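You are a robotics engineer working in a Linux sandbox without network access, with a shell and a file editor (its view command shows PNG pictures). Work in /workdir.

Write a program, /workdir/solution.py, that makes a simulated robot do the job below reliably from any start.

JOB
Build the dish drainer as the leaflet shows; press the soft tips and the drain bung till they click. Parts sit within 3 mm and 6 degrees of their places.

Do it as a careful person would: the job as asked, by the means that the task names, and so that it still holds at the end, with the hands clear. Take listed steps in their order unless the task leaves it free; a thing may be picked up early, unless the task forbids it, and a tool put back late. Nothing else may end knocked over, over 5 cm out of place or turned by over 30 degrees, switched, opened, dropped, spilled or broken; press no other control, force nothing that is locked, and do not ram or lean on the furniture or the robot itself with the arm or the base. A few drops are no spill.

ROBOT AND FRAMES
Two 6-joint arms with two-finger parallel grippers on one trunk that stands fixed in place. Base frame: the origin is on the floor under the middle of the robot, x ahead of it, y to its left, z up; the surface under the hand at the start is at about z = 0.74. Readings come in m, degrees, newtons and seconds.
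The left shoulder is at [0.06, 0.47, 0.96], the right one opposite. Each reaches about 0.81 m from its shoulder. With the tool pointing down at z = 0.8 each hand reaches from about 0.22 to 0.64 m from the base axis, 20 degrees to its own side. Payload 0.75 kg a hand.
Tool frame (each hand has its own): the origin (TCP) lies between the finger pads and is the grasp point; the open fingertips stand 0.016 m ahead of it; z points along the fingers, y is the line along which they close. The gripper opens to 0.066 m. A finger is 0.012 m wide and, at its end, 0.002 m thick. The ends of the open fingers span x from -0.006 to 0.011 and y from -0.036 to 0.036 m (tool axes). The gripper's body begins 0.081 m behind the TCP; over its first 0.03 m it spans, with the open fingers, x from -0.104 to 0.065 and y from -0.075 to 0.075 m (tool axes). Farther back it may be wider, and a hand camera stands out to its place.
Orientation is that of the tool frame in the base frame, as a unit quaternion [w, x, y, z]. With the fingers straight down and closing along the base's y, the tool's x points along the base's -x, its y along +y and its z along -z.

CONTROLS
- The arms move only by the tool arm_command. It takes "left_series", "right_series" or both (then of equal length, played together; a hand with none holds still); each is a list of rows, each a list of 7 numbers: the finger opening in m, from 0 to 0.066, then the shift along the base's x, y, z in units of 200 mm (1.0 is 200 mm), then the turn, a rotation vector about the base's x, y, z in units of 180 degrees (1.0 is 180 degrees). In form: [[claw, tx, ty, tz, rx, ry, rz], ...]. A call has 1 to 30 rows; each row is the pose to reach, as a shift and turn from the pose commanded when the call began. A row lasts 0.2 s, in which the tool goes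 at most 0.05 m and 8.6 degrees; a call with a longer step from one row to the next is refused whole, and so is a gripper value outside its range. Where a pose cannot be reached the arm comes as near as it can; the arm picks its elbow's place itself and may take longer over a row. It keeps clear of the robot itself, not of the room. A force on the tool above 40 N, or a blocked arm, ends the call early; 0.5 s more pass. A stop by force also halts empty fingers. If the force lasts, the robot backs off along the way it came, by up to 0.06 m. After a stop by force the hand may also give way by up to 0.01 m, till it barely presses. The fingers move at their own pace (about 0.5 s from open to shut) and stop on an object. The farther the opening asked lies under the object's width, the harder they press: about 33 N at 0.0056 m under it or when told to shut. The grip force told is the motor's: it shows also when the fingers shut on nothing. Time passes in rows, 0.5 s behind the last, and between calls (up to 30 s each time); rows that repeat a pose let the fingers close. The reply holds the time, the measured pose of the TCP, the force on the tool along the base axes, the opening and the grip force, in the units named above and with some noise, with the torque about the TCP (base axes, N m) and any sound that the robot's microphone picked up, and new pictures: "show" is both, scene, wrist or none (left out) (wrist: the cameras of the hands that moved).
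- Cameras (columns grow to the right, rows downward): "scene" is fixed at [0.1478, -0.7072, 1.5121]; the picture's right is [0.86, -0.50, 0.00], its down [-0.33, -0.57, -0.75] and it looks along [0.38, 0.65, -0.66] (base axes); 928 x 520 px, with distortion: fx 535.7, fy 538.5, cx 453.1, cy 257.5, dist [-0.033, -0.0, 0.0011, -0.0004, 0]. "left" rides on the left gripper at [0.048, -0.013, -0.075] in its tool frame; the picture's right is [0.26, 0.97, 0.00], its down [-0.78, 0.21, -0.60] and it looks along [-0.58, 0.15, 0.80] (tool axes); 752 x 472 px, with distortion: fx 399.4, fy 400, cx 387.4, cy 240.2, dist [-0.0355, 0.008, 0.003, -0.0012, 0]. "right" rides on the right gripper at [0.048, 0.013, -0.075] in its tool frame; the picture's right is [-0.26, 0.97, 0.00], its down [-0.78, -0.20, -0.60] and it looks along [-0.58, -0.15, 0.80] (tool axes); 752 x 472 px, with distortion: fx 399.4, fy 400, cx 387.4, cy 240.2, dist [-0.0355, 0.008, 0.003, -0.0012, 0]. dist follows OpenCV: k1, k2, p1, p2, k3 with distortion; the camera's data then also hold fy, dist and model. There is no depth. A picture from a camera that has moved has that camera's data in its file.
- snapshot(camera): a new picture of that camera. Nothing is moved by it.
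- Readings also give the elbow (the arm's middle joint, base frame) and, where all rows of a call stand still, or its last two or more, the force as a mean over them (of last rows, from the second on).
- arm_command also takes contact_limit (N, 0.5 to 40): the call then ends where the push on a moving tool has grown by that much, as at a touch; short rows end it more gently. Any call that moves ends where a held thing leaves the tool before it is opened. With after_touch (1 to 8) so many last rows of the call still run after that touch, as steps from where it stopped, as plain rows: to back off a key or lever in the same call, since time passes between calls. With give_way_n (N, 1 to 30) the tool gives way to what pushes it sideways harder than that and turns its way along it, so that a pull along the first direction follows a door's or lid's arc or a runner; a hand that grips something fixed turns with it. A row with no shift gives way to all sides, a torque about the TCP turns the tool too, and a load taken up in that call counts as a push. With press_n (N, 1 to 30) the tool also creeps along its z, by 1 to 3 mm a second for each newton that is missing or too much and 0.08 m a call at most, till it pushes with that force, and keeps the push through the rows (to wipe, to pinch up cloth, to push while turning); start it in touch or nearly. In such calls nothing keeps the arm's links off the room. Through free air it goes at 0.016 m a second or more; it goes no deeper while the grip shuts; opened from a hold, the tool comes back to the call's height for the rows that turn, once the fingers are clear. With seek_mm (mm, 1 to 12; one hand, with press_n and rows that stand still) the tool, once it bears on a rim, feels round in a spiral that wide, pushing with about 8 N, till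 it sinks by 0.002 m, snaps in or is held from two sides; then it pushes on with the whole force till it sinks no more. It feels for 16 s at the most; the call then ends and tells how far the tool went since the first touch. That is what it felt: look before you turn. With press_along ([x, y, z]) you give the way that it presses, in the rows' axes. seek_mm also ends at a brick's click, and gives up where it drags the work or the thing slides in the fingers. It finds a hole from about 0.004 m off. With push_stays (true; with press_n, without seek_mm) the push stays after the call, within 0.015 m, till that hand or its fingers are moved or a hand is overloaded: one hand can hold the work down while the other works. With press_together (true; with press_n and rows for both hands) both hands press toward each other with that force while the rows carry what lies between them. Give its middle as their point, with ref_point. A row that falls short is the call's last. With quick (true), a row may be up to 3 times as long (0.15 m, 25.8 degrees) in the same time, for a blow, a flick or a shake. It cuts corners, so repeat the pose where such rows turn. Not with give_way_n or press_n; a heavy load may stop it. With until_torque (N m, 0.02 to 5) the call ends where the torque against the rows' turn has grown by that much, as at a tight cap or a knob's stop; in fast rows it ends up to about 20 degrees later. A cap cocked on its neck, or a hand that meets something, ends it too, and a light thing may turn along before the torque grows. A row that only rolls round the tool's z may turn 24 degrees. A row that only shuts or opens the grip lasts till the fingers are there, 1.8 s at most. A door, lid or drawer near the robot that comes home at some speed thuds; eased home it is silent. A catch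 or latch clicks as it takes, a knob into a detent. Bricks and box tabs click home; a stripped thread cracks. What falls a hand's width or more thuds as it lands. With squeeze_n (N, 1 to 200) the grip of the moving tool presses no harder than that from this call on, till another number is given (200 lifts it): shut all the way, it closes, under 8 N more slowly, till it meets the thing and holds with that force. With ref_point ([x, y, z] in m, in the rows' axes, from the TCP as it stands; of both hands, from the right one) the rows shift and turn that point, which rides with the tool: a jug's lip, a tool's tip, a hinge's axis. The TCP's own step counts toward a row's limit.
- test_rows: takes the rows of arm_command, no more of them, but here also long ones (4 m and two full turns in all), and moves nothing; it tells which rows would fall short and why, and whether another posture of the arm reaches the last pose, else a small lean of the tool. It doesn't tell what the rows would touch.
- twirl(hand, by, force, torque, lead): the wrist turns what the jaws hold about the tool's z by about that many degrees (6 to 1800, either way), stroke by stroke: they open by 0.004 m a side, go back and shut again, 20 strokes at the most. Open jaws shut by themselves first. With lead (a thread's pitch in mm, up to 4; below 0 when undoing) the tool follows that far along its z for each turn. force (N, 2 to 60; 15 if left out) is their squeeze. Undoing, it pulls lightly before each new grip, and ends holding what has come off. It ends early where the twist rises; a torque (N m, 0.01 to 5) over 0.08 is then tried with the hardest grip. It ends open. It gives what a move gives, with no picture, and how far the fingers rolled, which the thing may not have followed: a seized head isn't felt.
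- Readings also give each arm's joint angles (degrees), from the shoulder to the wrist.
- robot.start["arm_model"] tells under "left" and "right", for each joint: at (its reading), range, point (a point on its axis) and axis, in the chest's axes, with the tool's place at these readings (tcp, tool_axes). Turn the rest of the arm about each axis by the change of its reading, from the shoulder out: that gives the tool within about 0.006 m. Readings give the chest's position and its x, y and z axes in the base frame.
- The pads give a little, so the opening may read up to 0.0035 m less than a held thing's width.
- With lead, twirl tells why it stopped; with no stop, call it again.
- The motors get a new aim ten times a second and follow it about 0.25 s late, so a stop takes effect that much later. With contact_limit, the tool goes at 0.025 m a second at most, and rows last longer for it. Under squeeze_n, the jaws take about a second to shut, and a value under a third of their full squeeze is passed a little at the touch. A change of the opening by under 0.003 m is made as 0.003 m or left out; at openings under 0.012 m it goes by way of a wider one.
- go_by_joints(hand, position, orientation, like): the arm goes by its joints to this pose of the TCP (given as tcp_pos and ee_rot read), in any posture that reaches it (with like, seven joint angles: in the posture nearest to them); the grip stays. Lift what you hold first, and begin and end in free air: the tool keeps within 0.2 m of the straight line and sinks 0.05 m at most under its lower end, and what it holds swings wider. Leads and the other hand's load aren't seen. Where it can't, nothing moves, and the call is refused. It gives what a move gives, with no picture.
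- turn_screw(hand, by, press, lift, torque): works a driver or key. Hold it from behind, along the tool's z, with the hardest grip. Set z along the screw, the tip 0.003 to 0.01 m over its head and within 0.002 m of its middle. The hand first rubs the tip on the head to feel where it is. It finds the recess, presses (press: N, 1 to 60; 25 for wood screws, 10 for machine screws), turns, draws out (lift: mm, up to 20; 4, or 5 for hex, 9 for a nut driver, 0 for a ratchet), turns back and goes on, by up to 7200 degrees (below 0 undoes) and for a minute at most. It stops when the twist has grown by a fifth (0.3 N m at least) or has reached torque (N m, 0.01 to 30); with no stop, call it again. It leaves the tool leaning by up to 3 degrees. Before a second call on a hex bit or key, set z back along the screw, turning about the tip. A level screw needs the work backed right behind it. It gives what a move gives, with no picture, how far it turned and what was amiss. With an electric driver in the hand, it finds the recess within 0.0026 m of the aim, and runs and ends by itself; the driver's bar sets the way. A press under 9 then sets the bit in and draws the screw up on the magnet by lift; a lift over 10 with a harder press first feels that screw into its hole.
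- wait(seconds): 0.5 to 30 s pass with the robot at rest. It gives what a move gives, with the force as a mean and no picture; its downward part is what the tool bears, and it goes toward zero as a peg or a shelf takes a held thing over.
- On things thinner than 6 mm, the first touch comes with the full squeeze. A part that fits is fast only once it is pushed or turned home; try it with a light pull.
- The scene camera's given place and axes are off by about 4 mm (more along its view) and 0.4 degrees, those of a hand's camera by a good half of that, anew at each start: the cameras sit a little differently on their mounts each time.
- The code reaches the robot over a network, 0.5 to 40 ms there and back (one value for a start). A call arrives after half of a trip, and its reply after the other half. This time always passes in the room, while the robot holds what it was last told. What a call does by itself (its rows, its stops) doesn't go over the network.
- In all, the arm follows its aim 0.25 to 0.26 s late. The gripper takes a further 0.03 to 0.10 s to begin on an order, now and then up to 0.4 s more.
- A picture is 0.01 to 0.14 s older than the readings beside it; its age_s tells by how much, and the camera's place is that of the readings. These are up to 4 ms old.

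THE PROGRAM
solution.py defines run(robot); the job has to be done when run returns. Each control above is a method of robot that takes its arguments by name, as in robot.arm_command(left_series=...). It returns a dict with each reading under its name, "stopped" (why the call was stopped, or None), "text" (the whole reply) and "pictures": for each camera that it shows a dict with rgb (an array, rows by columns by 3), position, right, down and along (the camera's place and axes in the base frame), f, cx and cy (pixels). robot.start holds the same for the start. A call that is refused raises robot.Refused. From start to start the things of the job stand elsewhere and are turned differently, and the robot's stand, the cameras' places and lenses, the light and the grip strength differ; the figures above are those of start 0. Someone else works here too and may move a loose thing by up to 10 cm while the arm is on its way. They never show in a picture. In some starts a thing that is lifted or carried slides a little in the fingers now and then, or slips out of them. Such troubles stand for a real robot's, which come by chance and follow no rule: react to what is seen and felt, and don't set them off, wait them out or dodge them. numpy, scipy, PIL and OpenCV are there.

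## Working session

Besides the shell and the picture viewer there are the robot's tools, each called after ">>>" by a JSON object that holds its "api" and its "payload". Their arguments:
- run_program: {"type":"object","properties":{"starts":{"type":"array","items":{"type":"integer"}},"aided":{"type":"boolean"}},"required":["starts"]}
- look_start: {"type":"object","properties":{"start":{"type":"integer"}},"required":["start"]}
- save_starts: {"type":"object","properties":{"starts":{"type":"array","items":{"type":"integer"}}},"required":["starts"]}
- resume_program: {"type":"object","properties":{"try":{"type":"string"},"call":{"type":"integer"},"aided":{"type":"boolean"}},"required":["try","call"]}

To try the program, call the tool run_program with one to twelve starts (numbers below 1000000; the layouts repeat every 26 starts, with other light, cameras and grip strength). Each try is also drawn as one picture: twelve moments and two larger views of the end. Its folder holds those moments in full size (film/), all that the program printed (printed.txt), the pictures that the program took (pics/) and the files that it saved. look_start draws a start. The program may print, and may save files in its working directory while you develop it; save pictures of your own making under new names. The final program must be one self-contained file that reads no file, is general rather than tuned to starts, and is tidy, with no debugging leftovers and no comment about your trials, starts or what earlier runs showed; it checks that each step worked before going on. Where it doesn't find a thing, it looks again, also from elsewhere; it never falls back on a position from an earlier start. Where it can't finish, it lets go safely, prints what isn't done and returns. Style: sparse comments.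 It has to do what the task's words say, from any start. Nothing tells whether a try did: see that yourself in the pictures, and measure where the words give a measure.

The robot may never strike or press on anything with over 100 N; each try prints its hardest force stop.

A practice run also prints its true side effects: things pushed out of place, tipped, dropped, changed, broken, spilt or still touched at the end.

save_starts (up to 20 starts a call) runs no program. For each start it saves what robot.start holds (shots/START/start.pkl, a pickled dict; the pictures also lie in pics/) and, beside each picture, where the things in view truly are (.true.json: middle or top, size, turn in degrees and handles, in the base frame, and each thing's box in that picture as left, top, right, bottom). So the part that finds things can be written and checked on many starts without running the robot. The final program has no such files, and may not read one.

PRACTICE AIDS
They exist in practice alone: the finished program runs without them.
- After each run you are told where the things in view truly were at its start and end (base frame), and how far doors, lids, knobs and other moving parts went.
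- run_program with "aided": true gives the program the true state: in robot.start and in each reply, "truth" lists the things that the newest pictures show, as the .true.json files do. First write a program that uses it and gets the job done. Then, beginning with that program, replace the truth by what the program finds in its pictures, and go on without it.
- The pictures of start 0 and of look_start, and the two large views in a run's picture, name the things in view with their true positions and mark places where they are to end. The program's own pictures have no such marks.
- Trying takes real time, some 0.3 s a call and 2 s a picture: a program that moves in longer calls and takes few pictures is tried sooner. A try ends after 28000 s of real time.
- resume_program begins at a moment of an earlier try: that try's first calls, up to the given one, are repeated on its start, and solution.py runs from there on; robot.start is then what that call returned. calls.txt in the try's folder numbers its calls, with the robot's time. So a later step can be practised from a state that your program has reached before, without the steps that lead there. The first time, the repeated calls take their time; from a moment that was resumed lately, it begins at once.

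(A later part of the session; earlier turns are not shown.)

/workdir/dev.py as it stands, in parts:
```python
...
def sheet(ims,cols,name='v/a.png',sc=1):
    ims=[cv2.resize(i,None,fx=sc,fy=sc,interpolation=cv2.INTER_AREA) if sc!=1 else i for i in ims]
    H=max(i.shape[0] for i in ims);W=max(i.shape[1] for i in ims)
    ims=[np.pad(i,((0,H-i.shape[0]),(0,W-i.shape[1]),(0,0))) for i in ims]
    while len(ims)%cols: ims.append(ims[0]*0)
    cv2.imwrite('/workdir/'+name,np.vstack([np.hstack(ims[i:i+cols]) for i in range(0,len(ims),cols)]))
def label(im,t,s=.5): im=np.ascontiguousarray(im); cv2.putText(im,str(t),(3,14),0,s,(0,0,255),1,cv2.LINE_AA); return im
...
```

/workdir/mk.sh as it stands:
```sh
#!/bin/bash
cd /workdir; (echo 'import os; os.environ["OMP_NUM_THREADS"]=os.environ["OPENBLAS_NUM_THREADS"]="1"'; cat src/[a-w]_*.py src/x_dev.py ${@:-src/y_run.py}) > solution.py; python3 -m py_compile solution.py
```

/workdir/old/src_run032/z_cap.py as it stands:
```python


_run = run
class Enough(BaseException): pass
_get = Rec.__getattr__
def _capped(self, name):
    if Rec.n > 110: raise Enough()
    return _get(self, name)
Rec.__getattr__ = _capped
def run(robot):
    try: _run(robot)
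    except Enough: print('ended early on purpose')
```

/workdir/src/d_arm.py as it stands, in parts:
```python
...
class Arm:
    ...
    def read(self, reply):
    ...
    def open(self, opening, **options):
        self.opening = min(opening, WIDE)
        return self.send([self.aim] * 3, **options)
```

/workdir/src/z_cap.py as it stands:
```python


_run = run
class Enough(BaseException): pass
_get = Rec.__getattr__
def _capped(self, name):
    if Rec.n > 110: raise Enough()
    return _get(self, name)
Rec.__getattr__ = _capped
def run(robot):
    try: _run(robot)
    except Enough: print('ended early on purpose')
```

View /workdir/runs/033_start279/film.png

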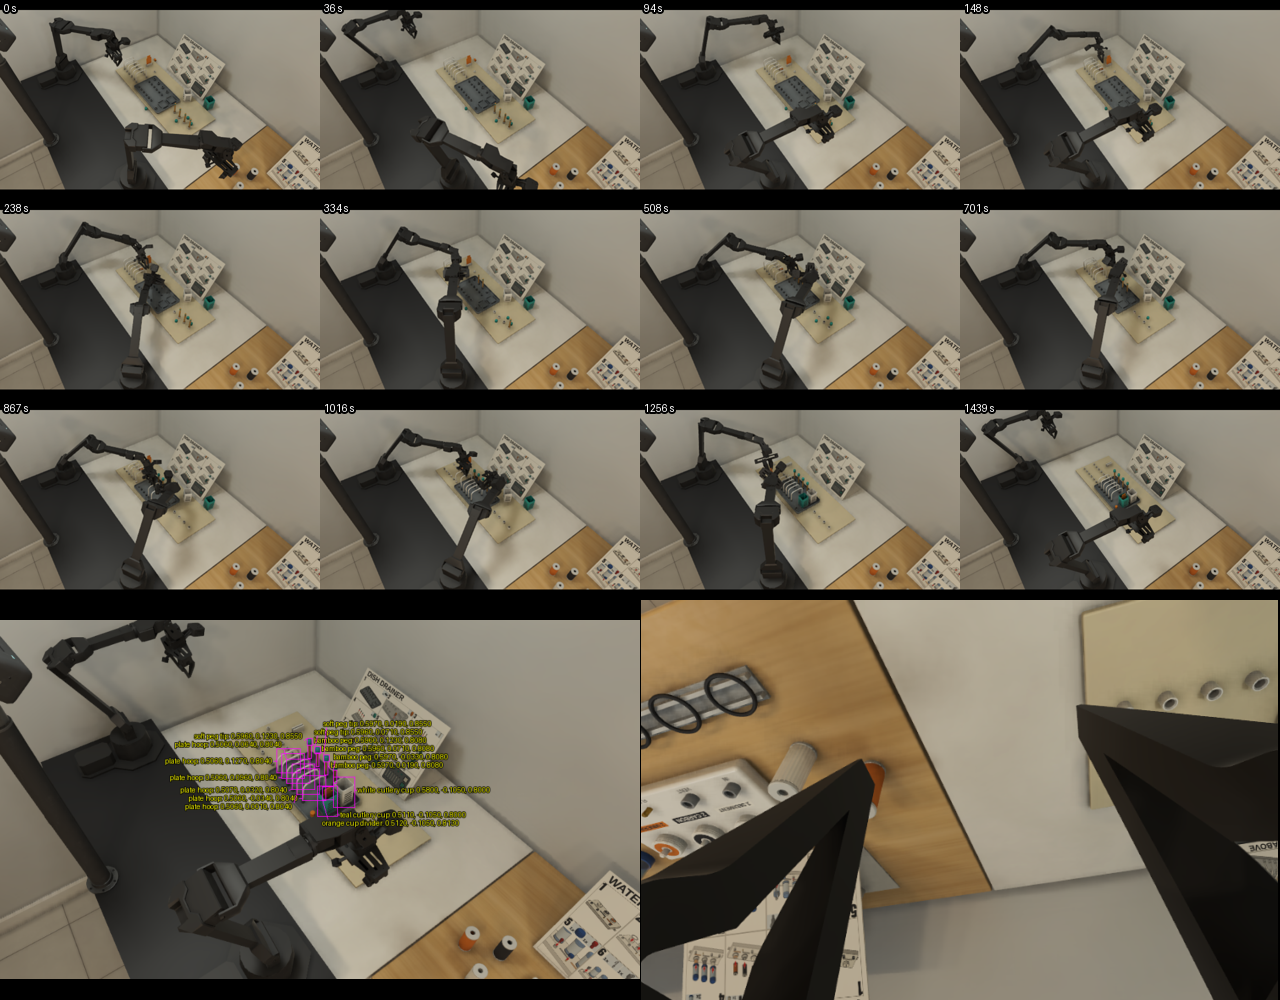

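```bash
cd /workdir && cat src/g_plan.py src/f_room.py; ls runs/033_start279/pics/*.png | xargs -n1 basename | sort -n | head -60 | tr '\n' ' '
```

```text
# ---------------------------------------------------------------- choosing grasps

LEAD, SHORT, LIFT, CHANGE, STRETCH = .045, .03, .042, 2., -1.1 * DEG
NOBODY = np.zeros((0, 8, 3))


class Seat:
    """Where one of the parts goes, how deep it goes in, by how many degrees it can lean there and whether it clicks.
    With a base, the place rides on the part in that seat."""

    def __init__(self, name, parts, place, depth, lean, clicks=False, base=None):
        self.name, self.parts, self.place, self.depth, self.clicks, self.base = name, parts, place, depth, clicks, base
        self.info = spread([.0012, .0012, .0006], np.array([lean, lean, 4]) * DEG)

    @property
    def part(self):
        return next((part for part in self.parts if part.seat is self), None)

    @property
    def T(self):
        return (self.base.part.T if self.base.part else self.base.T) @ pose(self.place) if self.base else pose(self.place)

    def home(self, part):
        return min(self.T @ part.shape.spins, key=lambda T: norm(T - part.T))

    def steady(self, part):
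        """Draws what is known of the part's pose toward what the seat allows."""
        part.info = part.info + self.info
        part.T = nudged(part.T, np.linalg.solve(part.info, self.info @ offset(self.home(part), part.T)))


def strain(Q):
    return 4 * DEG / (leeway(Q) + 2 * DEG) + (13 * DEG / Q[..., 4]) ** 3 + .06 * (np.abs(Q[..., 3]) + np.abs(Q[..., 5]))


class Plan:
    """Ways to get a part into a seat, by setting it down or passing it on where one grasp will not do."""

    def __init__(self, room, part, seat=None):
        self.room, self.part, self.seat, self.shape, self.lays = room, part, seat, part.shape, None
        self.ahead = seat and {arm: self.table(arm, seat.T[None], seat.depth + .02)[0][0] for arm in room.arms}

    def rate(self, arm, H, widths, lift, lead=LEAD, without=(), held=False, approach=backed, bend=.5 * DEG):
        """The cost of handling the part with the hand at the poses H. A grasp that is yet to be made needs some room to spare."""
        widths, cost = np.broadcast_to(widths, H.shape[:-2]), np.full(H.shape[:-2], np.inf)
        spare, bend = (-.001, -DEG) if held else (.0012, bend)
        tips = H[..., 2, 3] + .015 * H[..., 2, 2] - (widths + PLAY) / 2 * np.abs(H[..., 2, 1])
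        at = np.nonzero((H[..., 2, 2] < .3) & (tips > ground(H[..., :3, 3]) - .002))
        Q = arm.solve(np.stack([H[at], approach(H[at], lead), raised(H[at], lift)]))
        good = (leeway(Q) > bend).all(0) & (np.abs(Q[1:] - Q[0]) < .7).all((0, 2))
        for width in np.unique(widths[at][good]):
            own, least = np.nonzero(good & (widths[at] == width))[0], .03
            for stage, more in zip(Q, (0, .001, .001)):
                if len(own):
                    least = np.minimum(least, self.room.clearance(arm, stage[own], min(width + PLAY, WIDE), [self.part, *without], False, NOBODY) - more)
                    own, least = own[least > spare], least[least > spare]
            cost[tuple(a[own] for a in at)] = .003 / (np.maximum(least, 0) + .001) - 2000 * np.minimum(least, 0) + strain(Q[:, own]).max(0)
        return cost

    def table(self, arm, poses, lift, held=False):
        """For each pose of the part and each grasp, or the one that it is held with: the cost of handling it there, and the best spin."""
        shape = self.shape
        grasps, widths, costs = (inverse(arm.grip)[None], np.array([arm.grip_width]), 0) if held else (shape.grasps, shape.widths, shape.costs)
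        cost = self.rate(arm, poses[:, None, None] @ (shape.spins[None] @ grasps[:, None]), widths[:, None], lift, held=held)
        return cost.min(2) + costs, cost.argmin(2)

    def free_spots(self):
        x, y = grid(np.arange(-.25, -.13, .015), np.arange(-.4, .4, .02))
        B = np.vstack([self.room.fixed, self.room.things(self.part)])
        room = np.minimum(cKDTree(B[:, :2]).query(np.c_[x, y])[0], BOARD_LOW[0] - x + .015) - self.shape.size
        middle = np.mean([arm.base[1, 3] for arm in self.room.arms])
        best = {np.argmin(np.abs(y - middle - side) + np.abs(x + .19) + 6 * np.maximum(.06 - room, 0)) for side in (0, -.17, .17)}
        return np.c_[x, y, 0 * x][[i for i in best if room[i] > .02]]

    def widen(self):
        """Allows for one more change of grasp."""
        shape, arms = self.shape, self.room.arms
        if shape.lays:
            if self.lays is None:
                turned = np.concatenate([shape.yaws(rest, 20 * DEG) for rest in shape.rests[:shape.lays]])
                self.lays = shape.set_down((pose(self.free_spots())[:, None] @ turned).reshape(-1, 4, 4))
                self.at_lays = {arm: self.table(arm, self.lays, LIFT)[0] for arm in arms}
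            self.from_lays = np.min([(self.at_lays[arm] + self.ahead[arm]).min(1) for arm in arms], 0) + CHANGE + .3 * (self.lays[:, 2, 2] < .9)
            further = {arm: (self.at_lays[arm] + self.from_lays[:, None]).min(0, initial=np.inf) for arm in arms}
        else:
            P = shape.grasps[:, :3, 3] + shape.grasps[:, :3, 2] * .008
            apart = norm(P[:, None] - P[None], axis=2)
            crowding = np.where(apart > .029, .03 / np.maximum(apart, .01), np.inf)
            further = {arm: (crowding + self.ahead[arm.partner]).min(1) + CHANGE for arm in arms}
        self.before, self.ahead = self.ahead, {arm: np.minimum(self.ahead[arm], further[arm]) for arm in arms}

    def pick(self):
        """The arm, grasp and width with which to take the part, or None."""
        shape, arms = self.shape, self.room.arms
        tables = [self.table(arm, self.part.T[None], LIFT) for arm in arms]
        here, spins = np.array([t[0][0] for t in tables]), np.array([t[1][0] for t in tables])
        total = here + [self.ahead[arm] for arm in arms]
        for changes in range(2):
            if total.min() < 4.5 + 3.5 * changes:
                break
            self.widen()
            hoped = here + [self.ahead[arm] for arm in arms]
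            if shape.lays:
                total = hoped
            for a, k in zip(*np.unravel_index(hoped.argsort(None)[:14], hoped.shape)):
                if hoped[a, k] < total.min():
                    total[a, k] = min(total[a, k], here[a, k] + self.passing(arms[a], inverse(shape.grasps[k]), shape.widths[k])[0] - .5)
        a, k = np.unravel_index(total.argmin(), total.shape)
        self.cost = total[a, k]
        return (arms[a], shape.spins[spins[a, k]] @ shape.grasps[k], shape.widths[k]) if total[a, k] < np.inf else None

    def pinching(self, arm, count=150000):
        """Hand poses, drawn at random, in which this arm can pinch the part; their widths and what speaks against each."""
        shape, T, dice = self.shape, self.part.T, self.room.dice
        away = self.part.middle - arm.base[:3, 3]
        bearing, tilt = np.arctan2(away[1], away[0]) + dice.normal(0, 35 * DEG, count), dice.uniform(5, 80, count) * DEG
        pointing = np.c_[np.sin(tilt) * np.cos(bearing), np.sin(tilt) * np.sin(bearing), -np.cos(tilt)]
        level = unit(np.cross(EZ, pointing)) * dice.choice([1, -1], (count, 1))
        best = dice.choice(shape.flats, count) @ T[:3, :3].T if len(shape.flats) else level
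        slant = 1 if len(shape.flats) else 2
        R = axes(pointing, best) @ rot_z(dice.normal(0, 7 * DEG * slant, count))
        skew, reach, k = angle(R[..., 1], best) / slant, dice.integers(4, size=count), dice.integers(len(shape.pinches), size=count)
        depth, up = np.array([(.0095, 0), (.013, 0), (.013, .003), (.015, .003)])[reach].T
        H = pose(moved(T, shape.pinches)[k] + np.outer(up, EZ) - R[..., 0] * .003 - R[..., 2] * depth[:, None], R)
        kept = np.nonzero(skew < 18 * DEG)[0]
        kept = kept[leeway(arm.solve(H[kept])) > STRETCH][:8000]
        widths = np.ceil(np.ptp(R[kept, :, 1] @ T[:3, :3] @ shape.hull.T, axis=1) / .004 - .2) * .004
        widths = np.full(len(kept), shape.widths[0]) if len(shape.flats) else widths
        return H[kept], widths, 20 * widths + (6 * skew + .5 * reach ** 1.5 + .5 * k / len(shape.pinches))[kept]

    def fetch(self, without=()):
        """A makeshift grasp with which to move the part to a free spot: the arm, grasp, width and the part's new pose, or None."""
        shape, T, options = self.shape, self.part.T, []
        self.cost = np.inf
        for arm in (arm for arm in self.room.arms if not arm.held):
            H, widths, cost = self.pinching(arm)
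            cost += self.rate(arm, H, widths, LIFT, SHORT, without, approach=shape.approach, bend=STRETCH)
            options += [(cost[i], arm, H[i], widths[i]) for i in np.nonzero(cost < np.inf)[0]]
        spots, ways = self.free_spots(), np.array([0, .01, .02, .04])
        for cost, arm, H, width in sorted(options, key=lambda option: option[0])[:400]:
            if shape.fits(inverse(T) @ np.concatenate([backed(H, ways), shape.approach(H, ways)]), min(width + PLAY, WIDE), .0015):
                place = self.place_for(arm, inverse(T) @ H, width, spots)
                if place is not None:
                    self.cost = cost
                    return arm, inverse(T) @ H, width, place
        return None

    def place_for(self, arm, grasp, width, spots, rests=None):
        """A pose at one of the spots in which this grasp can set the part down, or None. Without rests it stays tilted as it is."""
        rests = [pose(-self.part.middle) @ self.part.T] if rests is None else rests
        turned = (pose(R=rot_z(np.arange(0, 360, 15) * DEG))[:, None] @ rests).reshape(-1, 4, 4)
        poses = self.shape.set_down((pose(spots)[:, None] @ turned).reshape(-1, 4, 4))
        for height in (0, .004, .012) if arm.held else (0,):
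            cost = self.rate(arm, raised(poses, height) @ grasp, width, LIFT, SHORT, held=bool(arm.held))
            if (cost < np.inf).any():
                return raised(poses[cost.argmin()], height)
        return None

    def onward(self, arm):
        """What to do with the part in this hand: ('seat', pose), ('lay', pose), ('pass', how) or None."""
        cost, spin = self.table(arm, self.seat.T[None], self.seat.depth + .02, True)
        best = cost[0, 0], ('seat', self.seat.T @ self.shape.spins[spin[0, 0]])
        for changes in range(2):
            if best[0] < 3.5 + 3.5 * changes:
                break
            self.widen()
            if self.shape.lays and not len(self.lays):
                break
            if self.shape.lays:
                cost, spin = self.table(arm, self.lays, LIFT, True)
                i = (cost[:, 0] + self.from_lays).argmin()
                other = cost[i, 0] + self.from_lays[i], ('lay', self.lays[i] @ self.shape.spins[spin[i, 0]])
            else:
                other = self.passing(arm, arm.grip, arm.grip_width)
            best = min(best, other, key=lambda option: option[0])
        self.cost = best[0]
        return best[1] if best[0] < np.inf else None

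    def passing(self, giver, grip, width, after=None):
        """Cost of a handover, with the giver's joint angles and the taker's grasp and width. after: what each grasp costs the taker later."""
        room, shape, taker = self.room, self.shape, giver.partner
        after = self.before[taker] if after is None else after
        k, s = grid(np.nonzero((after < np.inf) & (shape.widths == shape.widths[0]))[0], np.arange(0, len(shape.spins), 1 + len(shape.spins) // 20))
        G = shape.spins[s] @ shape.grasps[k]
        meeting = grip @ G
        (giving, given), (taking, taken) = gripper(width + PLAY), gripper(shape.widths[0] + PLAY)
        clear = np.minimum(gap(giving, moved(meeting, taken)).min(1), gap(taking, moved(inverse(meeting), given)).min(1))
        cost = after[k] + CHANGE + np.where(clear > .005, .01 / np.maximum(clear, .001), np.inf)
        middle = np.mean([arm.base[:3, 3] for arm in room.arms], 0)
        bearing, tilt, roll = grid(np.arange(-120, 121, 20) * DEG, np.arange(0, 106, 15) * DEG, np.arange(0, 360, 20) * DEG)
        places = middle + np.c_[tuple(grid((.32, .42), (-.08, 0, .08), (.03,)))]
        H = pose(places[:, None], rot_z(bearing) @ rot_y(np.pi - tilt) @ rot_z(roll)).reshape(-1, 4, 4)
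        H = H[(leeway(giver.solve(np.stack([H, backed(H, LEAD)]))) > 4 * DEG).all(0)]
        own, options = giver.solve(H), []
        for i in np.argsort(cost)[:min(16, (cost < np.inf).sum())]:
            Q = taker.solve(np.stack([H @ meeting[i], backed(H @ meeting[i], LEAD + .01)]))
            total = np.where((leeway(Q) > 4 * DEG).all(0), cost[i] + np.abs(strain(Q)).max(0) + strain(own), np.inf)
            options += [(total[j], i, own[j], Q[:, j]) for j in np.argsort(total)[:3] if total[j] < np.inf]
        for total, i, q, Q in sorted(options, key=lambda option: option[0])[:20]:
            if room.clearance(giver, q[None], width + PLAY, other=NOBODY)[0] > .02 and \
                    room.clearance(taker, Q, shape.widths[0] + PLAY, [self.part], other=giver.solids(q, width), berth=0).min() > .005:
                return total, ('pass', (q, G[i], shape.widths[0]))
        return np.inf, None


# ---------------------------------------------------------------- keeping clear of things

class Part:
    """A part, its pose T (None while it is lost), the poses where it may be found then, and the seat that it is built into.
    handy is a pose in which it was found to stay within reach."""

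    def __init__(self, shape, T=None):
        self.shape, self.T, self.former, self.seat, self.handy = shape, T, [], None, None
        self.info, self.sure, self.vain_searches = spread(.004, 10 * DEG), False, 0

    def lose(self):
        self.former, self.T, self.sure = [self.T] + self.former[:1], None, False

    @property
    def middle(self):
        return moved(self.T, self.shape.middle)


class Room:
    def __init__(self, arms, kit, eye):
        self.arms, self.parts, self.fixed, self.wary, self.dice = arms, [], fixtures(), True, np.random.default_rng(0)
        self.floors = np.array([corners((-.34, -.7, -.3), (.5, .7, 0)), corners(np.r_[BOARD_LOW, -.1], np.r_[BOARD_HIGH, BOARD]),
                                corners(np.r_[-TRAY_HALF, -.1], np.r_[TRAY_HALF, FLOOR])])
        robot = np.array([corners((-.3, -.7, 0), (.18, .7, .85)), corners((-.3, -.24, 0), (.13, .24, 2)), corners(eye - .06, eye + .06)])
        self.walls = np.concatenate([[corners((.44, -1, 0), (1, 1, 2)), corners((-1, .62, 0), (1, 1, 2)), corners((-.34, -2, 0), (1, -.64, .16))],
                                     moved(inverse(kit), robot.reshape(-1, 3)).reshape(-1, 8, 3)])
        self.leaflet = corners((.18, -.34, 0), (.44, .34, .28))

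    def things(self, *without):
        """Balls of the parts, those in the hands included."""
        return np.vstack([np.zeros((0, 4))] + [carried(p.T, p.shape.solid) for p in self.parts if p.T is not None and p not in without])

    def intrusion(self, part, T):
        """How deep the part would lie in other things if it had the pose T."""
        own, B = carried(T, part.shape.solid), np.vstack([self.fixed, self.things(part)])
        d, j = cKDTree(B[:, :3]).query(own[:, :3], 3)
        return max((own[:, 3:] + B[j, 3] - d).max(), (own[:, 3] - gap(self.leaflet[None], own[:, :3])).max())

    def clearance(self, arm, Q, opening, without=(), loaded=True, other=None, berth=.012):
        """How far the arm stays from everything at the joint angles Q, up to 30 mm.
        other gives the other arm's solids, if not those that it has now; it is given a further berth."""
        other = arm.partner.solids() if other is None else other
        H, bones = arm.hand(Q), arm.bones(Q)
        solids, points = gripper(round(opening, 3), arm.side)
        B = np.vstack([self.fixed, self.things(arm.held, *without), balls(skin(other[:-2], .025), berth)])
        middle = moved(H, EZ * -.08)
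        B = B[((B[:, :3] > middle.min(0) - .2) & (B[:, :3] < middle.max(0) + .2)).all(1)]
        least = np.full(len(Q), .03)
        for first in range(0, len(Q), 200):
            X = moved(inverse(H[first:first + 200]).astype(np.float32), B[:, :3])
            i, j = np.nonzero((X[..., 2] < .06) & (X[..., 2] > -.26) & (np.abs(X[..., 1]) < .12) & (np.abs(X[..., 0] + .025) < .135))
            np.minimum.at(least, first + i, gap(solids, X[i, j]) - B[j, 3])
        along = np.linspace(0, 1, 8)[:, None]
        own = [(bones[:, 1:2] + (bones[:, 2:] - bones[:, 1:2]) * along, np.full(8, LINK))]
        if arm.held and loaded:
            own.append((moved(H @ arm.grip, arm.held.shape.solid[:, :3]), arm.held.shape.solid[:, 3]))
        tree = cKDTree(np.vstack([B[:, :3], EZ * 9]))
        for P, r in own:
            d, j = tree.query(P, 3, distance_upper_bound=r.max() + .04)
            least = np.minimum(least, (d - np.r_[B[:, 3], 0, 0][j] - r[:, None]).min((1, 2)))
        fixed = np.concatenate([self.floors, self.walls, [self.leaflet]] + [[corners((-.34, -.62, 0), (.3, .62, .125))]] * self.wary)
        for P, r in own + [(moved(H, points), 0)]:
            least = np.minimum(least, (gap(fixed, P) - r).min(1))
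            if len(other):
                least = np.minimum(least, (gap(other, P) - r).min(1) - berth)
        return least

    def path(self, arm, goal, opening, margin=.014, scatter=0, **options):
        """Joint angles by way of which the arm gets to the goal, or None. It may try so many random ones near each end."""
        ends = np.array([arm.q, goal])
        spare = np.minimum(self.clearance(arm, ends, opening, **options) - .003, margin)
        tips = arm.hand(ends)[:, :3, 3]
        nodes = [ends, [arm.park]] + [ends + (arm.park - ends) * s for s in (.25, .5, np.array([0, .5, .3, 0, 0, 0]))]
        for up, back in ((.04, 0), (.09, 0), (.15, 0), (.03, .05), (.08, .08)):
            nodes.append(arm.solve(raised(backed(arm.hand(ends), back), up)))
        nodes = np.vstack(nodes)
        nodes = np.vstack([nodes, (nodes[:, None] + nodes[None, :2]).reshape(-1, 6) / 2 - np.array([0, .25, 0, 0, 0, 0])])
        scattered = ends + self.dice.normal([0, -.15, 0, 0, 0, 0], [.25, .2, .2, .4, .3, .7], (scatter, 2, 6))
        nodes = np.vstack([nodes, scattered.reshape(-1, 6)])
        nodes = nodes[(leeway(nodes) > 0) | (np.arange(len(nodes)) < 2)]
        nodes = nodes[(self.clearance(arm, nodes, opening, **options) > margin * .7) | (np.arange(len(nodes)) < 2)]
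        length = rows_between(*np.broadcast_arrays(nodes[:, None], nodes[None])) + 3
        tried = set()
        while len(tried) < 150 + 5 * scatter:
            before = dijkstra(length, indices=1, return_predecessors=True)[1]
            way = [0]
            while way[-1] > 1 or len(way) == 1:
                way.append(before[way[-1]])
            if way[-1] < 0:
                break
            for a, b in zip(way, way[1:]):
                if (a, b) not in tried:
                    tried.add((a, b))
                    Q = np.linspace(nodes[a], nodes[b], int(np.abs(nodes[b] - nodes[a]) @ [.7, .6, .5, .2, .3, .13] / .016) + 3)
                    need = (spare + .25 * norm(arm.hand(Q)[:, None, :3, 3] - tips, axis=2)).min(1)
                    if (self.clearance(arm, Q, opening, **options) < np.minimum(need, margin)).any():
                        length[a, b] = length[b, a] = 0
                        break
            else:
                return list(nodes[way[1:]])
        return None
000_left.png 000_right.png 000_scene.png 006_scene.png 007_left.png 008_left.png 010_left.png 011_left.png 013_left.png 014_left.png 016_left.png 017_left.png 020_right.png 022_right.png 023_right.png 024_right.png 026_right.png 027_right.png 029_right.png 030_right.png 033_left.png 035_left.png 038_left.png 058_left.png 059_left.png 060_left.png 062_left.png 066_left.png 067_left.png 071_left.png 073_left.png 077_left.png 078_left.png 082_left.png 084_left.png 088_left.png 089_left.png 096_right.png 105_right.png 106_left.png 117_left.png 118_right.png 123_left.png 124_right.png 127_right.png 137_right.png 138_left.png 152_left.png 153_right.png 158_left.png 159_right.png 161_right.png 172_right.png 173_left.png 176_left.png 189_left.png 193_right.png 203_right.png 204_left.png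 210_right.png 
```

```bash
cd /workdir && cat > t10.py <<'EOF'
exec(open('dev.py').read())
d='runs/033_start279/pics/'
ims=[label(cv2.convertScaleAbs(cv2.imread(d+n+'.png'),alpha=1.3),n,.6) for n in '035_left 038_left 058_left 059_left 060_left 062_left 066_left 067_left 071_left'.split()]
sheet(ims,3,'v/a.png',.75)
EOF
python3 t10.py; sed -n 22,70p runs/033_start279/calls.txt | tr '\n' ';'
```

```text
22 60.4 s arm_command;23 64.8 s arm_command;24 71.0 s arm_command;25 74.9 s arm_command;26 78.5 s arm_command;27 79.2 s arm_command;28 80.4 s arm_command;29 81.5 s arm_command;30 83.1 s arm_command;31 85.0 s arm_command;32 86.2 s arm_command;33 87.7 s arm_command;34 89.6 s arm_command;35 93.9 s arm_command;36 94.9 s arm_command;37 96.0 s arm_command;38 97.4 s arm_command;39 98.3 s arm_command;40 99.1 s go_by_joints;41 102.0 s arm_command;42 105.6 s arm_command;43 106.9 s arm_command;44 110.7 s arm_command;45 116.7 s arm_command;46 122.1 s arm_command;47 125.5 s arm_command;48 126.5 s arm_command;49 132.1 s arm_command;50 137.7 s arm_command;51 141.4 s arm_command;52 142.3 s arm_command;53 147.9 s arm_command;54 153.6 s arm_command;55 156.9 s arm_command;56 157.9 s arm_command;57 163.5 s arm_command;58 169.1 s arm_command;59 172.4 s arm_command;60 173.4 s arm_command;61 179.0 s arm_command;62 184.6 s arm_command;63 188.1 s arm_command;64 189.1 s arm_command;65 194.7 s arm_command;66 200.3 s arm_command;67 203.4 s arm_command;68 204.4 s arm_command;69 206.7 s go_by_joints;70 211.1 s arm_command;
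```

View /workdir/v/a.png

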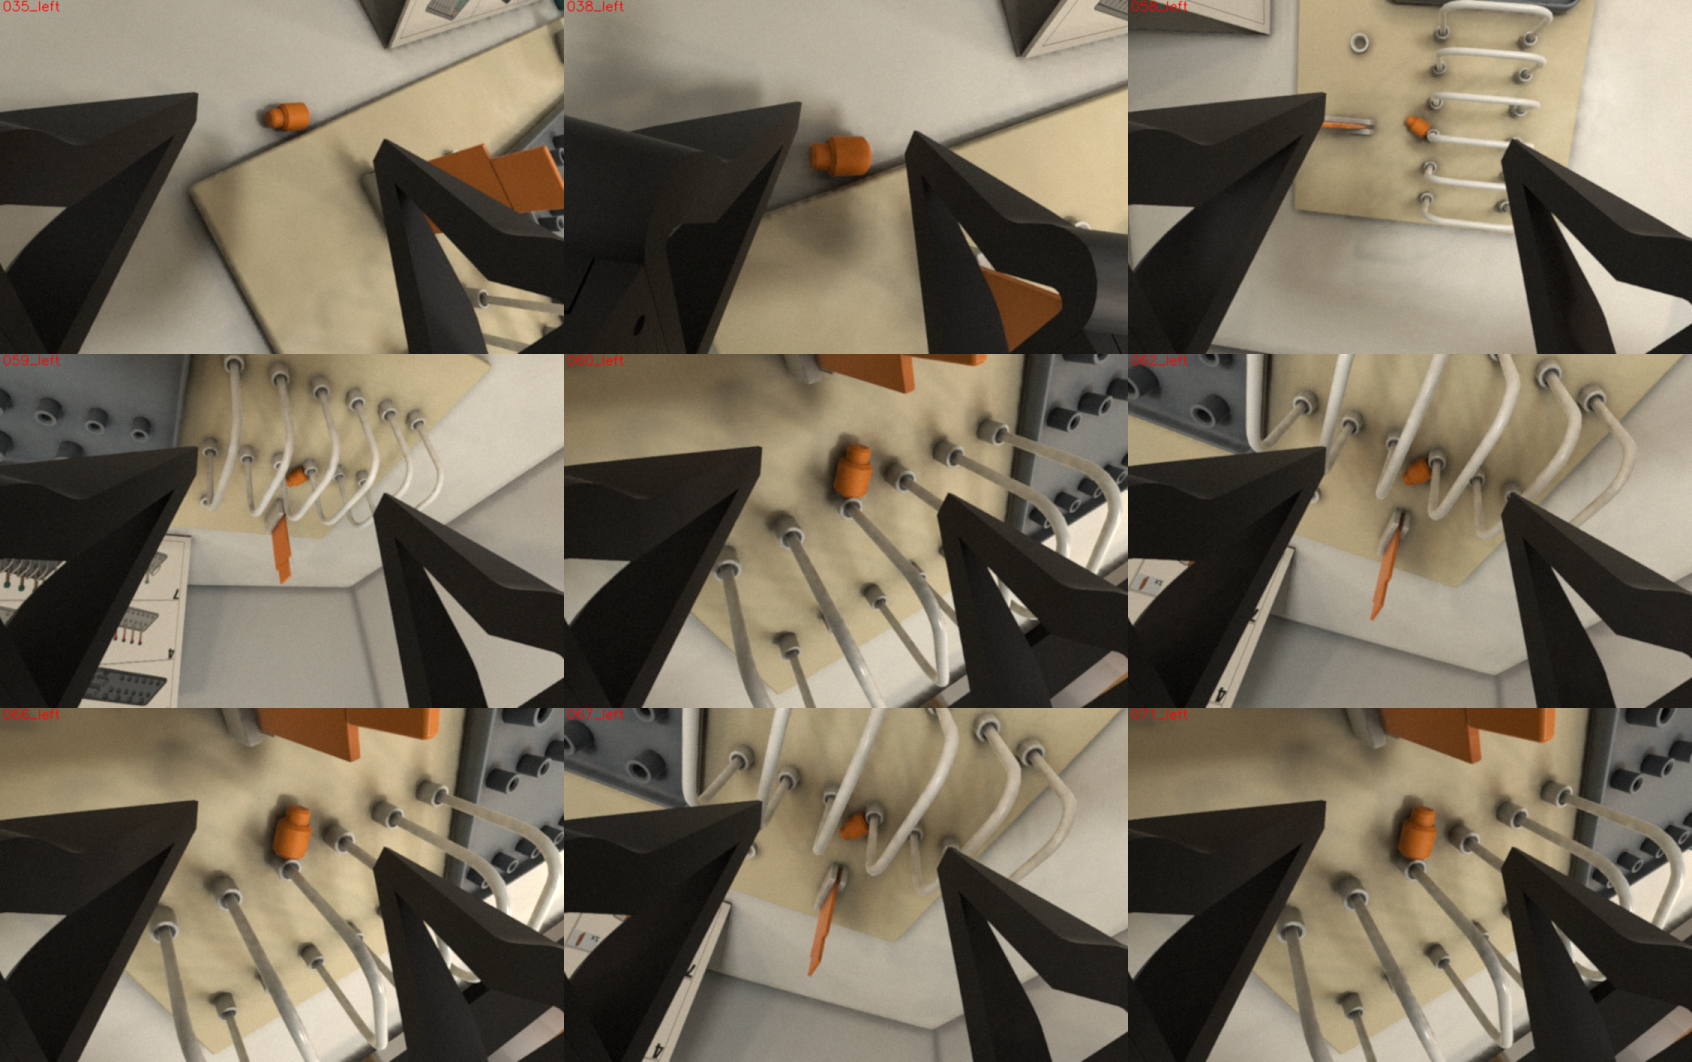

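```bash
cd /workdir && grep -n go_by runs/033_start275/calls.txt; cat rs.py; cat src/z_drop.py; grep -l "left the tool" runs/0[12]*/printed.txt runs/03*/printed.txt | tr '\n' ' '; sed -n 1,140p src/e_shape.py
```

```text
1:1 1.0 s go_by_joints
3:3 4.7 s go_by_joints
458:458 862.9 s go_by_joints
from dev import *
def restore(run,k=-1,n=None):
    S=list(stream(f'runs/{run}/states.pkl')); st=S[k] if n is None else [s for s in S if s['n']==n][0]
    class Rb: pass
    rb=Rb(); rb.start=next(stream(f'runs/{run}/replies.pkl'))[2]; A=[Arm(rb,h) for h in('left','right')]
    R=Room(A,st['kit'],np.array(rb.start['pictures']['scene']['position'])); R.wary=False; R.leaflet=st['leaflet']
    R.parts=[Part(BYNAME[n],T) for n,T,s in st['parts']]
    for p,(n,T,s) in zip(R.parts,st['parts']): p.seat=s
    A[0].partner,A[1].partner=A[1],A[0]
    for a,d in zip(A,st['arms']): a.__dict__.update(d); a.held=None if d['held'] is None else R.parts[d['held']]
    return R
if __name__=='__main__':
    R=restore('014_start112'); d=R.parts[10]; teal=R.parts[11]
    cs=Seat('c',[teal],CUP_SEATS['teal'],.011,1); teal.seat=cs
    pl=Plan(R,d,Seat('d',[d],EZ*.003,.082,1,base=cs))
    print([(a.name,(v<np.inf).sum(),v.min()) for a,v in pl.ahead.items()])
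    print([(a.name,(pl.table(a,d.T[None],LIFT)[0]<np.inf).sum()) for a in R.arms])
    print(pl.pick(),pl.cost)


# practice only: lets parts fall, to exercise the recovery
DICE = np.random.default_rng(START())
KINDS = {'bung': 1, 'peg': 4, 'tip': 4, 'hoop': 6, 'white cup': 1, 'teal cup': 1, 'divider': 1}
DROP = {k: [int(DICE.integers(n)), int(DICE.integers(7, 26))] for k, n in KINDS.items()}
for k in DICE.permutation(list(KINDS))[:int(os.environ.get('KEEP', 3))]: DROP.pop(k)
note('DROPS', DROP)
SEEN = {k: [] for k in KINDS}
_send = Arm.send
def send(self, aims, **options):
    part = self.held
    if part and len(aims) > 3 and np.abs(np.array(aims[-1]) - self.aim).max() > 1.2 * DEG and not self.partner.held:
        name = part.shape.name
        if part not in SEEN[name]: SEEN[name].append(part)
        if name in DROP and SEEN[name].index(part) == DROP[name][0]:
            k = DROP[name][1]
            if k < len(aims):
                DROP.pop(name)
                _send(self, aims[:max(k, 1)])
                note('DROP', name, part.middle * 1e3)
                self.opening = min(self.grip_width + .01, WIDE)
                _send(self, aims[max(k, 1) - 1:k + 2])
                _send(self, [self.aim] * 2)
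                self.opening = 0
                return dict(_send(self, [self.aim] * 4), stopped='injected')
            DROP[name][1] -= len(aims)
    return _send(self, aims, **options)
Arm.send = send
runs/020_start115/printed.txt runs/023_start219/printed.txt runs/024_start305/printed.txt runs/024_start306/printed.txt runs/027_start229/printed.txt runs/033_start279/printed.txt 

# ---------------------------------------------------------------- shapes of the parts
# Each part's frame has its origin in the middle of the end that goes down and its z pointing up as built.

PLAY = .012
RIBBED = .022


def leaning(degrees):
    """Direction in the xz plane that leans so far from straight down."""
    return np.array([np.sin(degrees * DEG), 0, -np.cos(degrees * DEG)])


class Shape:
    """Edges, solid, resting poses and grasps of one kind of part; spins are the turns that leave it the same.
    It may be set down in its first few rests (lays) to change the grasp, or else be passed from hand to hand.
    A makeshift grasp closes on one of the pinches, nearly along one of the flats if it has any, and else comes from above.
    A find is credible if that share of its edges is seen."""
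    lays, tint, core, flats, credible = 0, None, .004, (), .45

    @property
    def approach(self):
        return backed if len(self.flats) else raised

    def __init__(self, middle, solid, hull, spins, rests):
        self.middle, self.solid, self.hull = np.array(middle) * MM, solid, hull
        self.spins = pose(R=rot_z(np.arange(spins) * 2 * np.pi / spins))
        self.rests = [pose(R=R) @ pose(-self.middle) for R in rests]
        self.size = norm(hull - self.middle, axis=1).max()
        self.grasps, self.widths, self.costs = np.zeros((0, 4, 4)), np.zeros(0), np.zeros(0)

    def fits(self, grasps, opening, margin):
        """Whether the open gripper is clear of the part in all these poses."""
        P = moved(inverse(grasps), self.solid[:, :3])
        return (gap(gripper(round(opening, 3))[0], P) - self.solid[:, 3]).min() > margin

    def add_grasp(self, point, pointing, closing, depth, width, cost=0.):
        """The point (mm) is to lie between the pads, depth mm ahead of the hand's origin."""
        for R in axes(pointing, np.outer([1, -1], closing)):
            T = pose((point - R @ [3, 0, depth]) * MM, R)
            if self.fits(backed(T, np.array([0, .02, .04])), min(width * MM + PLAY, WIDE), .003):
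                self.grasps = np.concatenate([self.grasps, [T]])
                self.widths, self.costs = np.r_[self.widths, width * MM], np.r_[self.costs, cost]

    def squeezed(self, closing, width):
        """The shape that the part has between fingers that close along this direction to this width."""
        return self

    def rolls(self, pinch):
        """Turns by which the part may roll along the pads when it is pinched at this point."""
        return np.zeros((1, 3))

    def yaws(self, rest, step):
        """The resting pose turned about the vertical, without turns that look alike."""
        period = 2 * np.pi / len(self.spins) if abs(rest[2, 2]) > .99 else 2 * np.pi
        return pose(R=rot_z(np.arange(0, period - 1e-6, period if period < .3 else step))) @ rest

    def set_down(self, T):
        """The poses T, raised or lowered till they touch the ground."""
        hull = moved(T, self.hull)
        return raised(T, (ground(hull) - hull[..., 2]).max(-1))


class Turned(Shape):
    """A part that is round about z. Its outline (radius, height in mm) runs from the bottom's middle to the top's."""

    def __init__(self, outline, layer, solid, rests):
        self.outline, self.layer = np.array(outline, float) * MM, layer
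        hull = np.vstack([rings(EZ * z, r, 0, 0, n=10)[:, :3] for r, z in self.outline[1:-1]])
        super().__init__((0, 0, outline[-1][1] / 2), solid, hull, 24, [rot_y(a * DEG) for a in rests])

    def add_stubby_grasps(self, high, low):
        """Across the body, from either end or from the side."""
        for lean in (0, 20, 35, 45, 55, 65, 78, 90, 102, 115, 125, 135, 160, 180):
            for depth, cost in ((10.5, 0), (13.5, .5)):
                self.add_grasp((0, 0, high if lean < 70 else low if lean > 110 else (high + low) / 2), leaning(lean), EY, depth, 18, cost)

    def contains(self, P):
        r, z = self.outline.T
        return np.hypot(P[..., 0], P[..., 1]) < np.interp(P[..., 2], z + np.arange(len(z)) * 1e-9, r, 0, 0) - .0004

    def edges(self, eye):
        r, z = self.outline.T
        N = unit(np.c_[np.diff(z), -np.diff(r)])
        far, side = np.hypot(eye[0], eye[1]), np.arctan2(eye[1], eye[0])
        need = N[:, 0] * r[:-1] - N[:, 1] * (eye[2] - z[:-1])
        out = []
        for i in np.nonzero(np.abs(need) < N[:, 0] * far)[0]:
            for a in side + np.arccos(need[i] / (N[i, 0] * far)) * np.array([1, -1]):
                o = np.array([np.cos(a), np.sin(a), 0])
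                out.append(line(o * r[i] + EZ * z[i], o * r[i + 1] + EZ * z[i + 1], o * N[i, 0] + EZ * N[i, 1], self.layer, -1, step=.002))
        for i in range(1, len(N)):
            if N[i - 1, 0] * N[i, 1] > N[i - 1, 1] * N[i, 0]:
                E = rings(EZ * z[i], r[i], self.layer, -1, n=28)
                ahead = E[:, 6:9] @ eye
                E[:, 6:9] = unit(E[:, 6:9] * (N[i - 1, 0] + N[i, 0]) + EZ * (N[i - 1, 1] + N[i, 1]))
                out.append(E[(N[i - 1, 0] * ahead > need[i - 1]) != (N[i, 0] * ahead > need[i])])
        E = np.vstack(out)
        sight = E[:, None, :3] + unit(eye - E[:, :3])[:, None] * np.arange(-.024, .0241, .002)[:, None]
        return E[~self.contains(sight).any(1)]


class Tip(Turned):
    name, lays, tint, core = 'tip', 2, (TEAL, .4), .006

    def __init__(self):
        super().__init__([(0, 0), (7.6, 0), (9, 1.4), (9, 16.4), (5, 20), (0, 20)], TEAL, balls([(0, 0, .007), (0, 0, .012)], .0097), (0, 90, 139, 180))
        self.add_stubby_grasps(11.5, 7.5)
        self.pinches = np.outer([.009, .005, .013], EZ)

    def edges(self, eye):
        if unit(eye)[2] > -.2:
            return super().edges(eye)
        bore, mouth = rings(EZ * .0012, .0049, GREY, 1, 1.2, 20), rings((0, 0, 0), .0062, GREY, 1, 1.2, 20)
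        sight = eye - bore[:, :3]
        shown = norm((bore[:, :3] - sight * .0012 / sight[:, 2:])[:, :2], axis=1) < .0062
        return np.vstack([super().edges(eye), bore[shown], mouth[~shown]])

    def squeezed(self, closing, width):
        twin, S = copy.copy(self), np.eye(3) + np.clip(width / .0175 - 1, -.3, 0) * np.outer(closing, closing)
        twin.edges = lambda eye: placed(self.edges(np.linalg.solve(S, eye)), pose(R=S))
        return twin


class Bung(Turned):
    name, lays, tint, core = 'bung', 1, (ORANGE, .55), .006

    def __init__(self):
        super().__init__([(0, 0), (4.8, 0), (5.8, 1.2), (5.8, 5.5), (8.9, 8), (8.9, 24.3), (7.4, 25.9), (0, 25.9)], ORANGE,
                         np.array([(0, 0, .005, .0063), (0, 0, .014, .0097), (0, 0, .019, .0097)]), (90, 180))
        self.add_stubby_grasps(19.5, 15)
        self.pinches = np.outer([.015, .011, .021, .005], EZ)


class Peg(Turned):
    name, tint, core, BAND = 'peg', (ORANGE, .3), .004, (.088, .096)

    def __init__(self):
        super().__init__([(0, 0), (4, 0), (5, 1), (5, 99), (4, 100), (0, 100)], ORANGE, chain([(0, 0, .004), (0, 0, .096)], .0054, .005), (90,))
```

```bash
cd /workdir && sed -i 's/if Rec.n > 110/if Rec.n > {279: 56, 275: 475}[START()]/' src/z_cap.py && ./mk.sh src/z_cap.py
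```

```text
(no output)
```

>>> {"api": "run_program", "payload": {"starts": [275,279]}}

```text
start 275: the program ran to its end; ended at 884 s after 476 calls; force stops 0; side effects: drainer hoop2 is still touched; picture: runs/034_start275/film.png
truly, at the start (base frame, m): plate hoop middle [0.518, 0.368, 0.798], turned -90.0 degrees; plate hoop middle [0.518, 0.332, 0.798], turned -90.0 degrees; plate hoop middle [0.518, 0.296, 0.798], turned -90.0 degrees; plate hoop middle [0.518, 0.26, 0.798], turned -90.0 degrees; plate hoop middle [0.518, 0.224, 0.798], turned -90.0 degrees; plate hoop middle [0.518, 0.188, 0.798], turned -90.0 degrees; bamboo peg middle [0.533, -0.202, 0.802], turned 90.0 degrees; bamboo peg middle [0.533, -0.252, 0.802], turned 90.0 degrees; bamboo peg middle [0.533, -0.302, 0.802], turned 90.0 degrees; bamboo peg middle [0.533, -0.352, 0.802], turned 90.0 degrees; white cutlery cup middle [0.611, -0.466, 0.766], turned 110.0 degrees; teal cutlery cup middle [0.676, -0.077, 0.794], turned -122.0 degrees; orange cup divider middle [0.658, 0.293, 0.803], turned -90.0 degrees; soft peg tip middle [0.495, -0.181, 0.762], turned 128.0 degrees; soft peg tip middle [0.423, -0.284, 0.762], turned 19.0 degrees; soft peg tip middle [0.477, -0.445, 0.75], turned -165.0 degrees
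truly, at the end (base frame, m): plate hoop middle [0.507, -0.033, 0.804], turned -90.0 degrees; plate hoop middle [0.507, -0.001, 0.804], turned -90.0 degrees; plate hoop middle [0.507, 0.031, 0.804], turned -90.0 degrees; plate hoop middle [0.518, 0.26, 0.798], turned -90.0 degrees; plate hoop middle [0.518, 0.224, 0.798], turned -90.0 degrees; plate hoop middle [0.518, 0.188, 0.798], turned -90.0 degrees; bamboo peg middle [0.597, 0.07, 0.808], turned 161.0 degrees; bamboo peg middle [0.597, 0.019, 0.808], turned 166.0 degrees; bamboo peg middle [0.596, 0.122, 0.808], turned -60.0 degrees; bamboo peg middle [0.597, -0.033, 0.808], turned -180.0 degrees; white cutlery cup middle [0.611, -0.466, 0.766], turned 110.0 degrees; teal cutlery cup middle [0.309, 0.003, 0.782], turned -61.0 degrees; orange cup divider middle [0.658, 0.293, 0.803], turned -90.0 degrees; soft peg tip middle [0.597, 0.019, 0.855], turned 92.0 degrees; soft peg tip middle [0.597, 0.07, 0.855], turned 101.0 degrees; soft peg tip middle [0.596, 0.122, 0.855], turned 154.0 degrees
ended early on purpose

start 279: the program ran to its end; ended at 135 s after 57 calls; force stops 0; side effects: none; picture: runs/034_start279/film.png
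truly, at the start (base frame, m): plate hoop middle [0.518, 0.368, 0.798], turned -90.0 degrees; plate hoop middle [0.518, 0.332, 0.798], turned -90.0 degrees; plate hoop middle [0.518, 0.296, 0.798], turned -90.0 degrees; plate hoop middle [0.518, 0.26, 0.798], turned -90.0 degrees; plate hoop middle [0.518, 0.224, 0.798], turned -90.0 degrees; plate hoop middle [0.518, 0.188, 0.798], turned -90.0 degrees; bamboo peg middle [0.533, -0.202, 0.802], turned 90.0 degrees; bamboo peg middle [0.533, -0.252, 0.802], turned 90.0 degrees; bamboo peg middle [0.533, -0.302, 0.802], turned 90.0 degrees; bamboo peg middle [0.533, -0.352, 0.802], turned 90.0 degrees; white cutlery cup middle [0.677, -0.159, 0.794], turned -123.0 degrees; teal cutlery cup middle [0.761, -0.289, 0.782], turned -100.0 degrees; orange cup divider middle [0.658, 0.293, 0.803], turned -90.0 degrees; soft peg tip middle [0.498, -0.265, 0.762], turned 45.0 degrees; soft peg tip middle [0.397, -0.061, 0.75], turned 61.0 degrees; soft peg tip middle [0.563, -0.338, 0.762], turned 53.0 degrees
truly, at the end (base frame, m): plate hoop middle [0.518, 0.368, 0.798], turned -90.0 degrees; plate hoop middle [0.518, 0.332, 0.798], turned -90.0 degrees; plate hoop middle [0.518, 0.296, 0.798], turned -90.0 degrees; plate hoop middle [0.518, 0.26, 0.798], turned -90.0 degrees; plate hoop middle [0.518, 0.224, 0.798], turned -90.0 degrees; plate hoop middle [0.518, 0.188, 0.798], turned -90.0 degrees; bamboo peg middle [0.533, -0.202, 0.802], turned 90.0 degrees; bamboo peg middle [0.533, -0.252, 0.802], turned 90.0 degrees; bamboo peg middle [0.533, -0.302, 0.802], turned 90.0 degrees; bamboo peg middle [0.533, -0.352, 0.802], turned 90.0 degrees; white cutlery cup middle [0.677, -0.159, 0.794], turned -123.0 degrees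; teal cutlery cup middle [0.761, -0.289, 0.782], turned -100.0 degrees; orange cup divider middle [0.658, 0.293, 0.803], turned -90.0 degrees; soft peg tip middle [0.498, -0.265, 0.762], turned 45.0 degrees; soft peg tip middle [0.397, -0.061, 0.75], turned 61.0 degrees; soft peg tip middle [0.563, -0.338, 0.762], turned 53.0 degrees
ended early on purpose
```

```bash
cd /workdir && cp old/final_run032.py solution.py; grep -B14 -A10 "TROUBLE" runs/034_start275/log.txt | cut -c1-170; echo; grep -v "arrived\|settle" runs/034_start279/log.txt | sed -n '/=====/,$p' | cut -c1-170 | head -50
```

```text
23 65| ===== the drain bung
23 65|   travel left 1 1.0 [ -2.91  52.85  66.05 -50.51  32.34 -38.15]
24 71|   look left doubt 2.0 share 0.99 support 9 [-0.96  0.34 -1.19  0.04  0.13  0.01]
24 71|   travel left 1 1.0 [   6.69   56.17   60.27  -69.47   48.02 -101.99]
25 75|   look left doubt 2.4 share 0.89 support 44 [-1.42  0.18 -2.23  0.1   0.26  0.05]
25 75|   inspect bung [216.54 324.61   9.99] [-0.27 -0.96  0.  ] share 0.54 rival 0.43 1
25 75| FETCH bung left 4.6 [ -1.9   66.31  49.24 -58.44  35.87  66.65] [-0.15 -0.93  0.34] [-13.91  -6.58  11.07] 0.028
25 75|   travel left 1 1.0 [ -1.89  62.58  50.72 -56.09  37.26  63.72]
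27 83|   look left doubt 1.5 share 0.87 support 14 [ 0.32  0.05  0.6   0.03 -0.05  0.01]
27 83|   confirm bung share 0.67 support 33 [-1.09 -0.77 -1.59  0.53  0.2   0.26]
37 96|  grasp bung left width 26.0 [ 0.78 -2.95  1.83 -0.09 -0.16 -0.37]
39 100|   travel left 3 1.0 [-25.19  36.76 102.01 -55.24  68.07 128.01]
42 108|  lay bung left [-0.89  0.11  0.8  -0.06  0.13 -0.36]
46 114|   travel left 1 1.0 [-37.79  28.25 100.73 -16.71  55.98 109.44]
48 118|   look left doubt 1.3 share 0.78 support 7 [ 0.92 -0.15 -0.14 -0.02 -0.06  0.03]
48 118|   travel left 1 1.0 [-53.3   43.82  75.37   2.35  84.76 -57.49]
49 123|   look left doubt 1.4 share 0.76 support 84 [ 0.22 -0.29  0.12  0.   -0.05 -0.01]
49 123|   inspect bung [-189.51  164.17   10.17] [-0.96  0.29 -0.01] share 0.78 rival 0.45 1
49 123| PICK bung left 7.8 [-44.35  30.31 109.37 -10.17  37.14 -24.39] [ 1.  0. -0.] [-10.5    0.    14.25]
49 123|   travel left 1 1.0 [-43.99  23.89 109.22  -9.54  43.7  -24.87]
51 127|   look left doubt 1.2 share 0.74 support 37 [ 0.02  0.05  0.01  0.01  0.02 -0.  ]
51 127|   confirm bung share 0.90 support 41 [ 0.03 -0.04 -0.49  0.07  0.38 -0.03]
```

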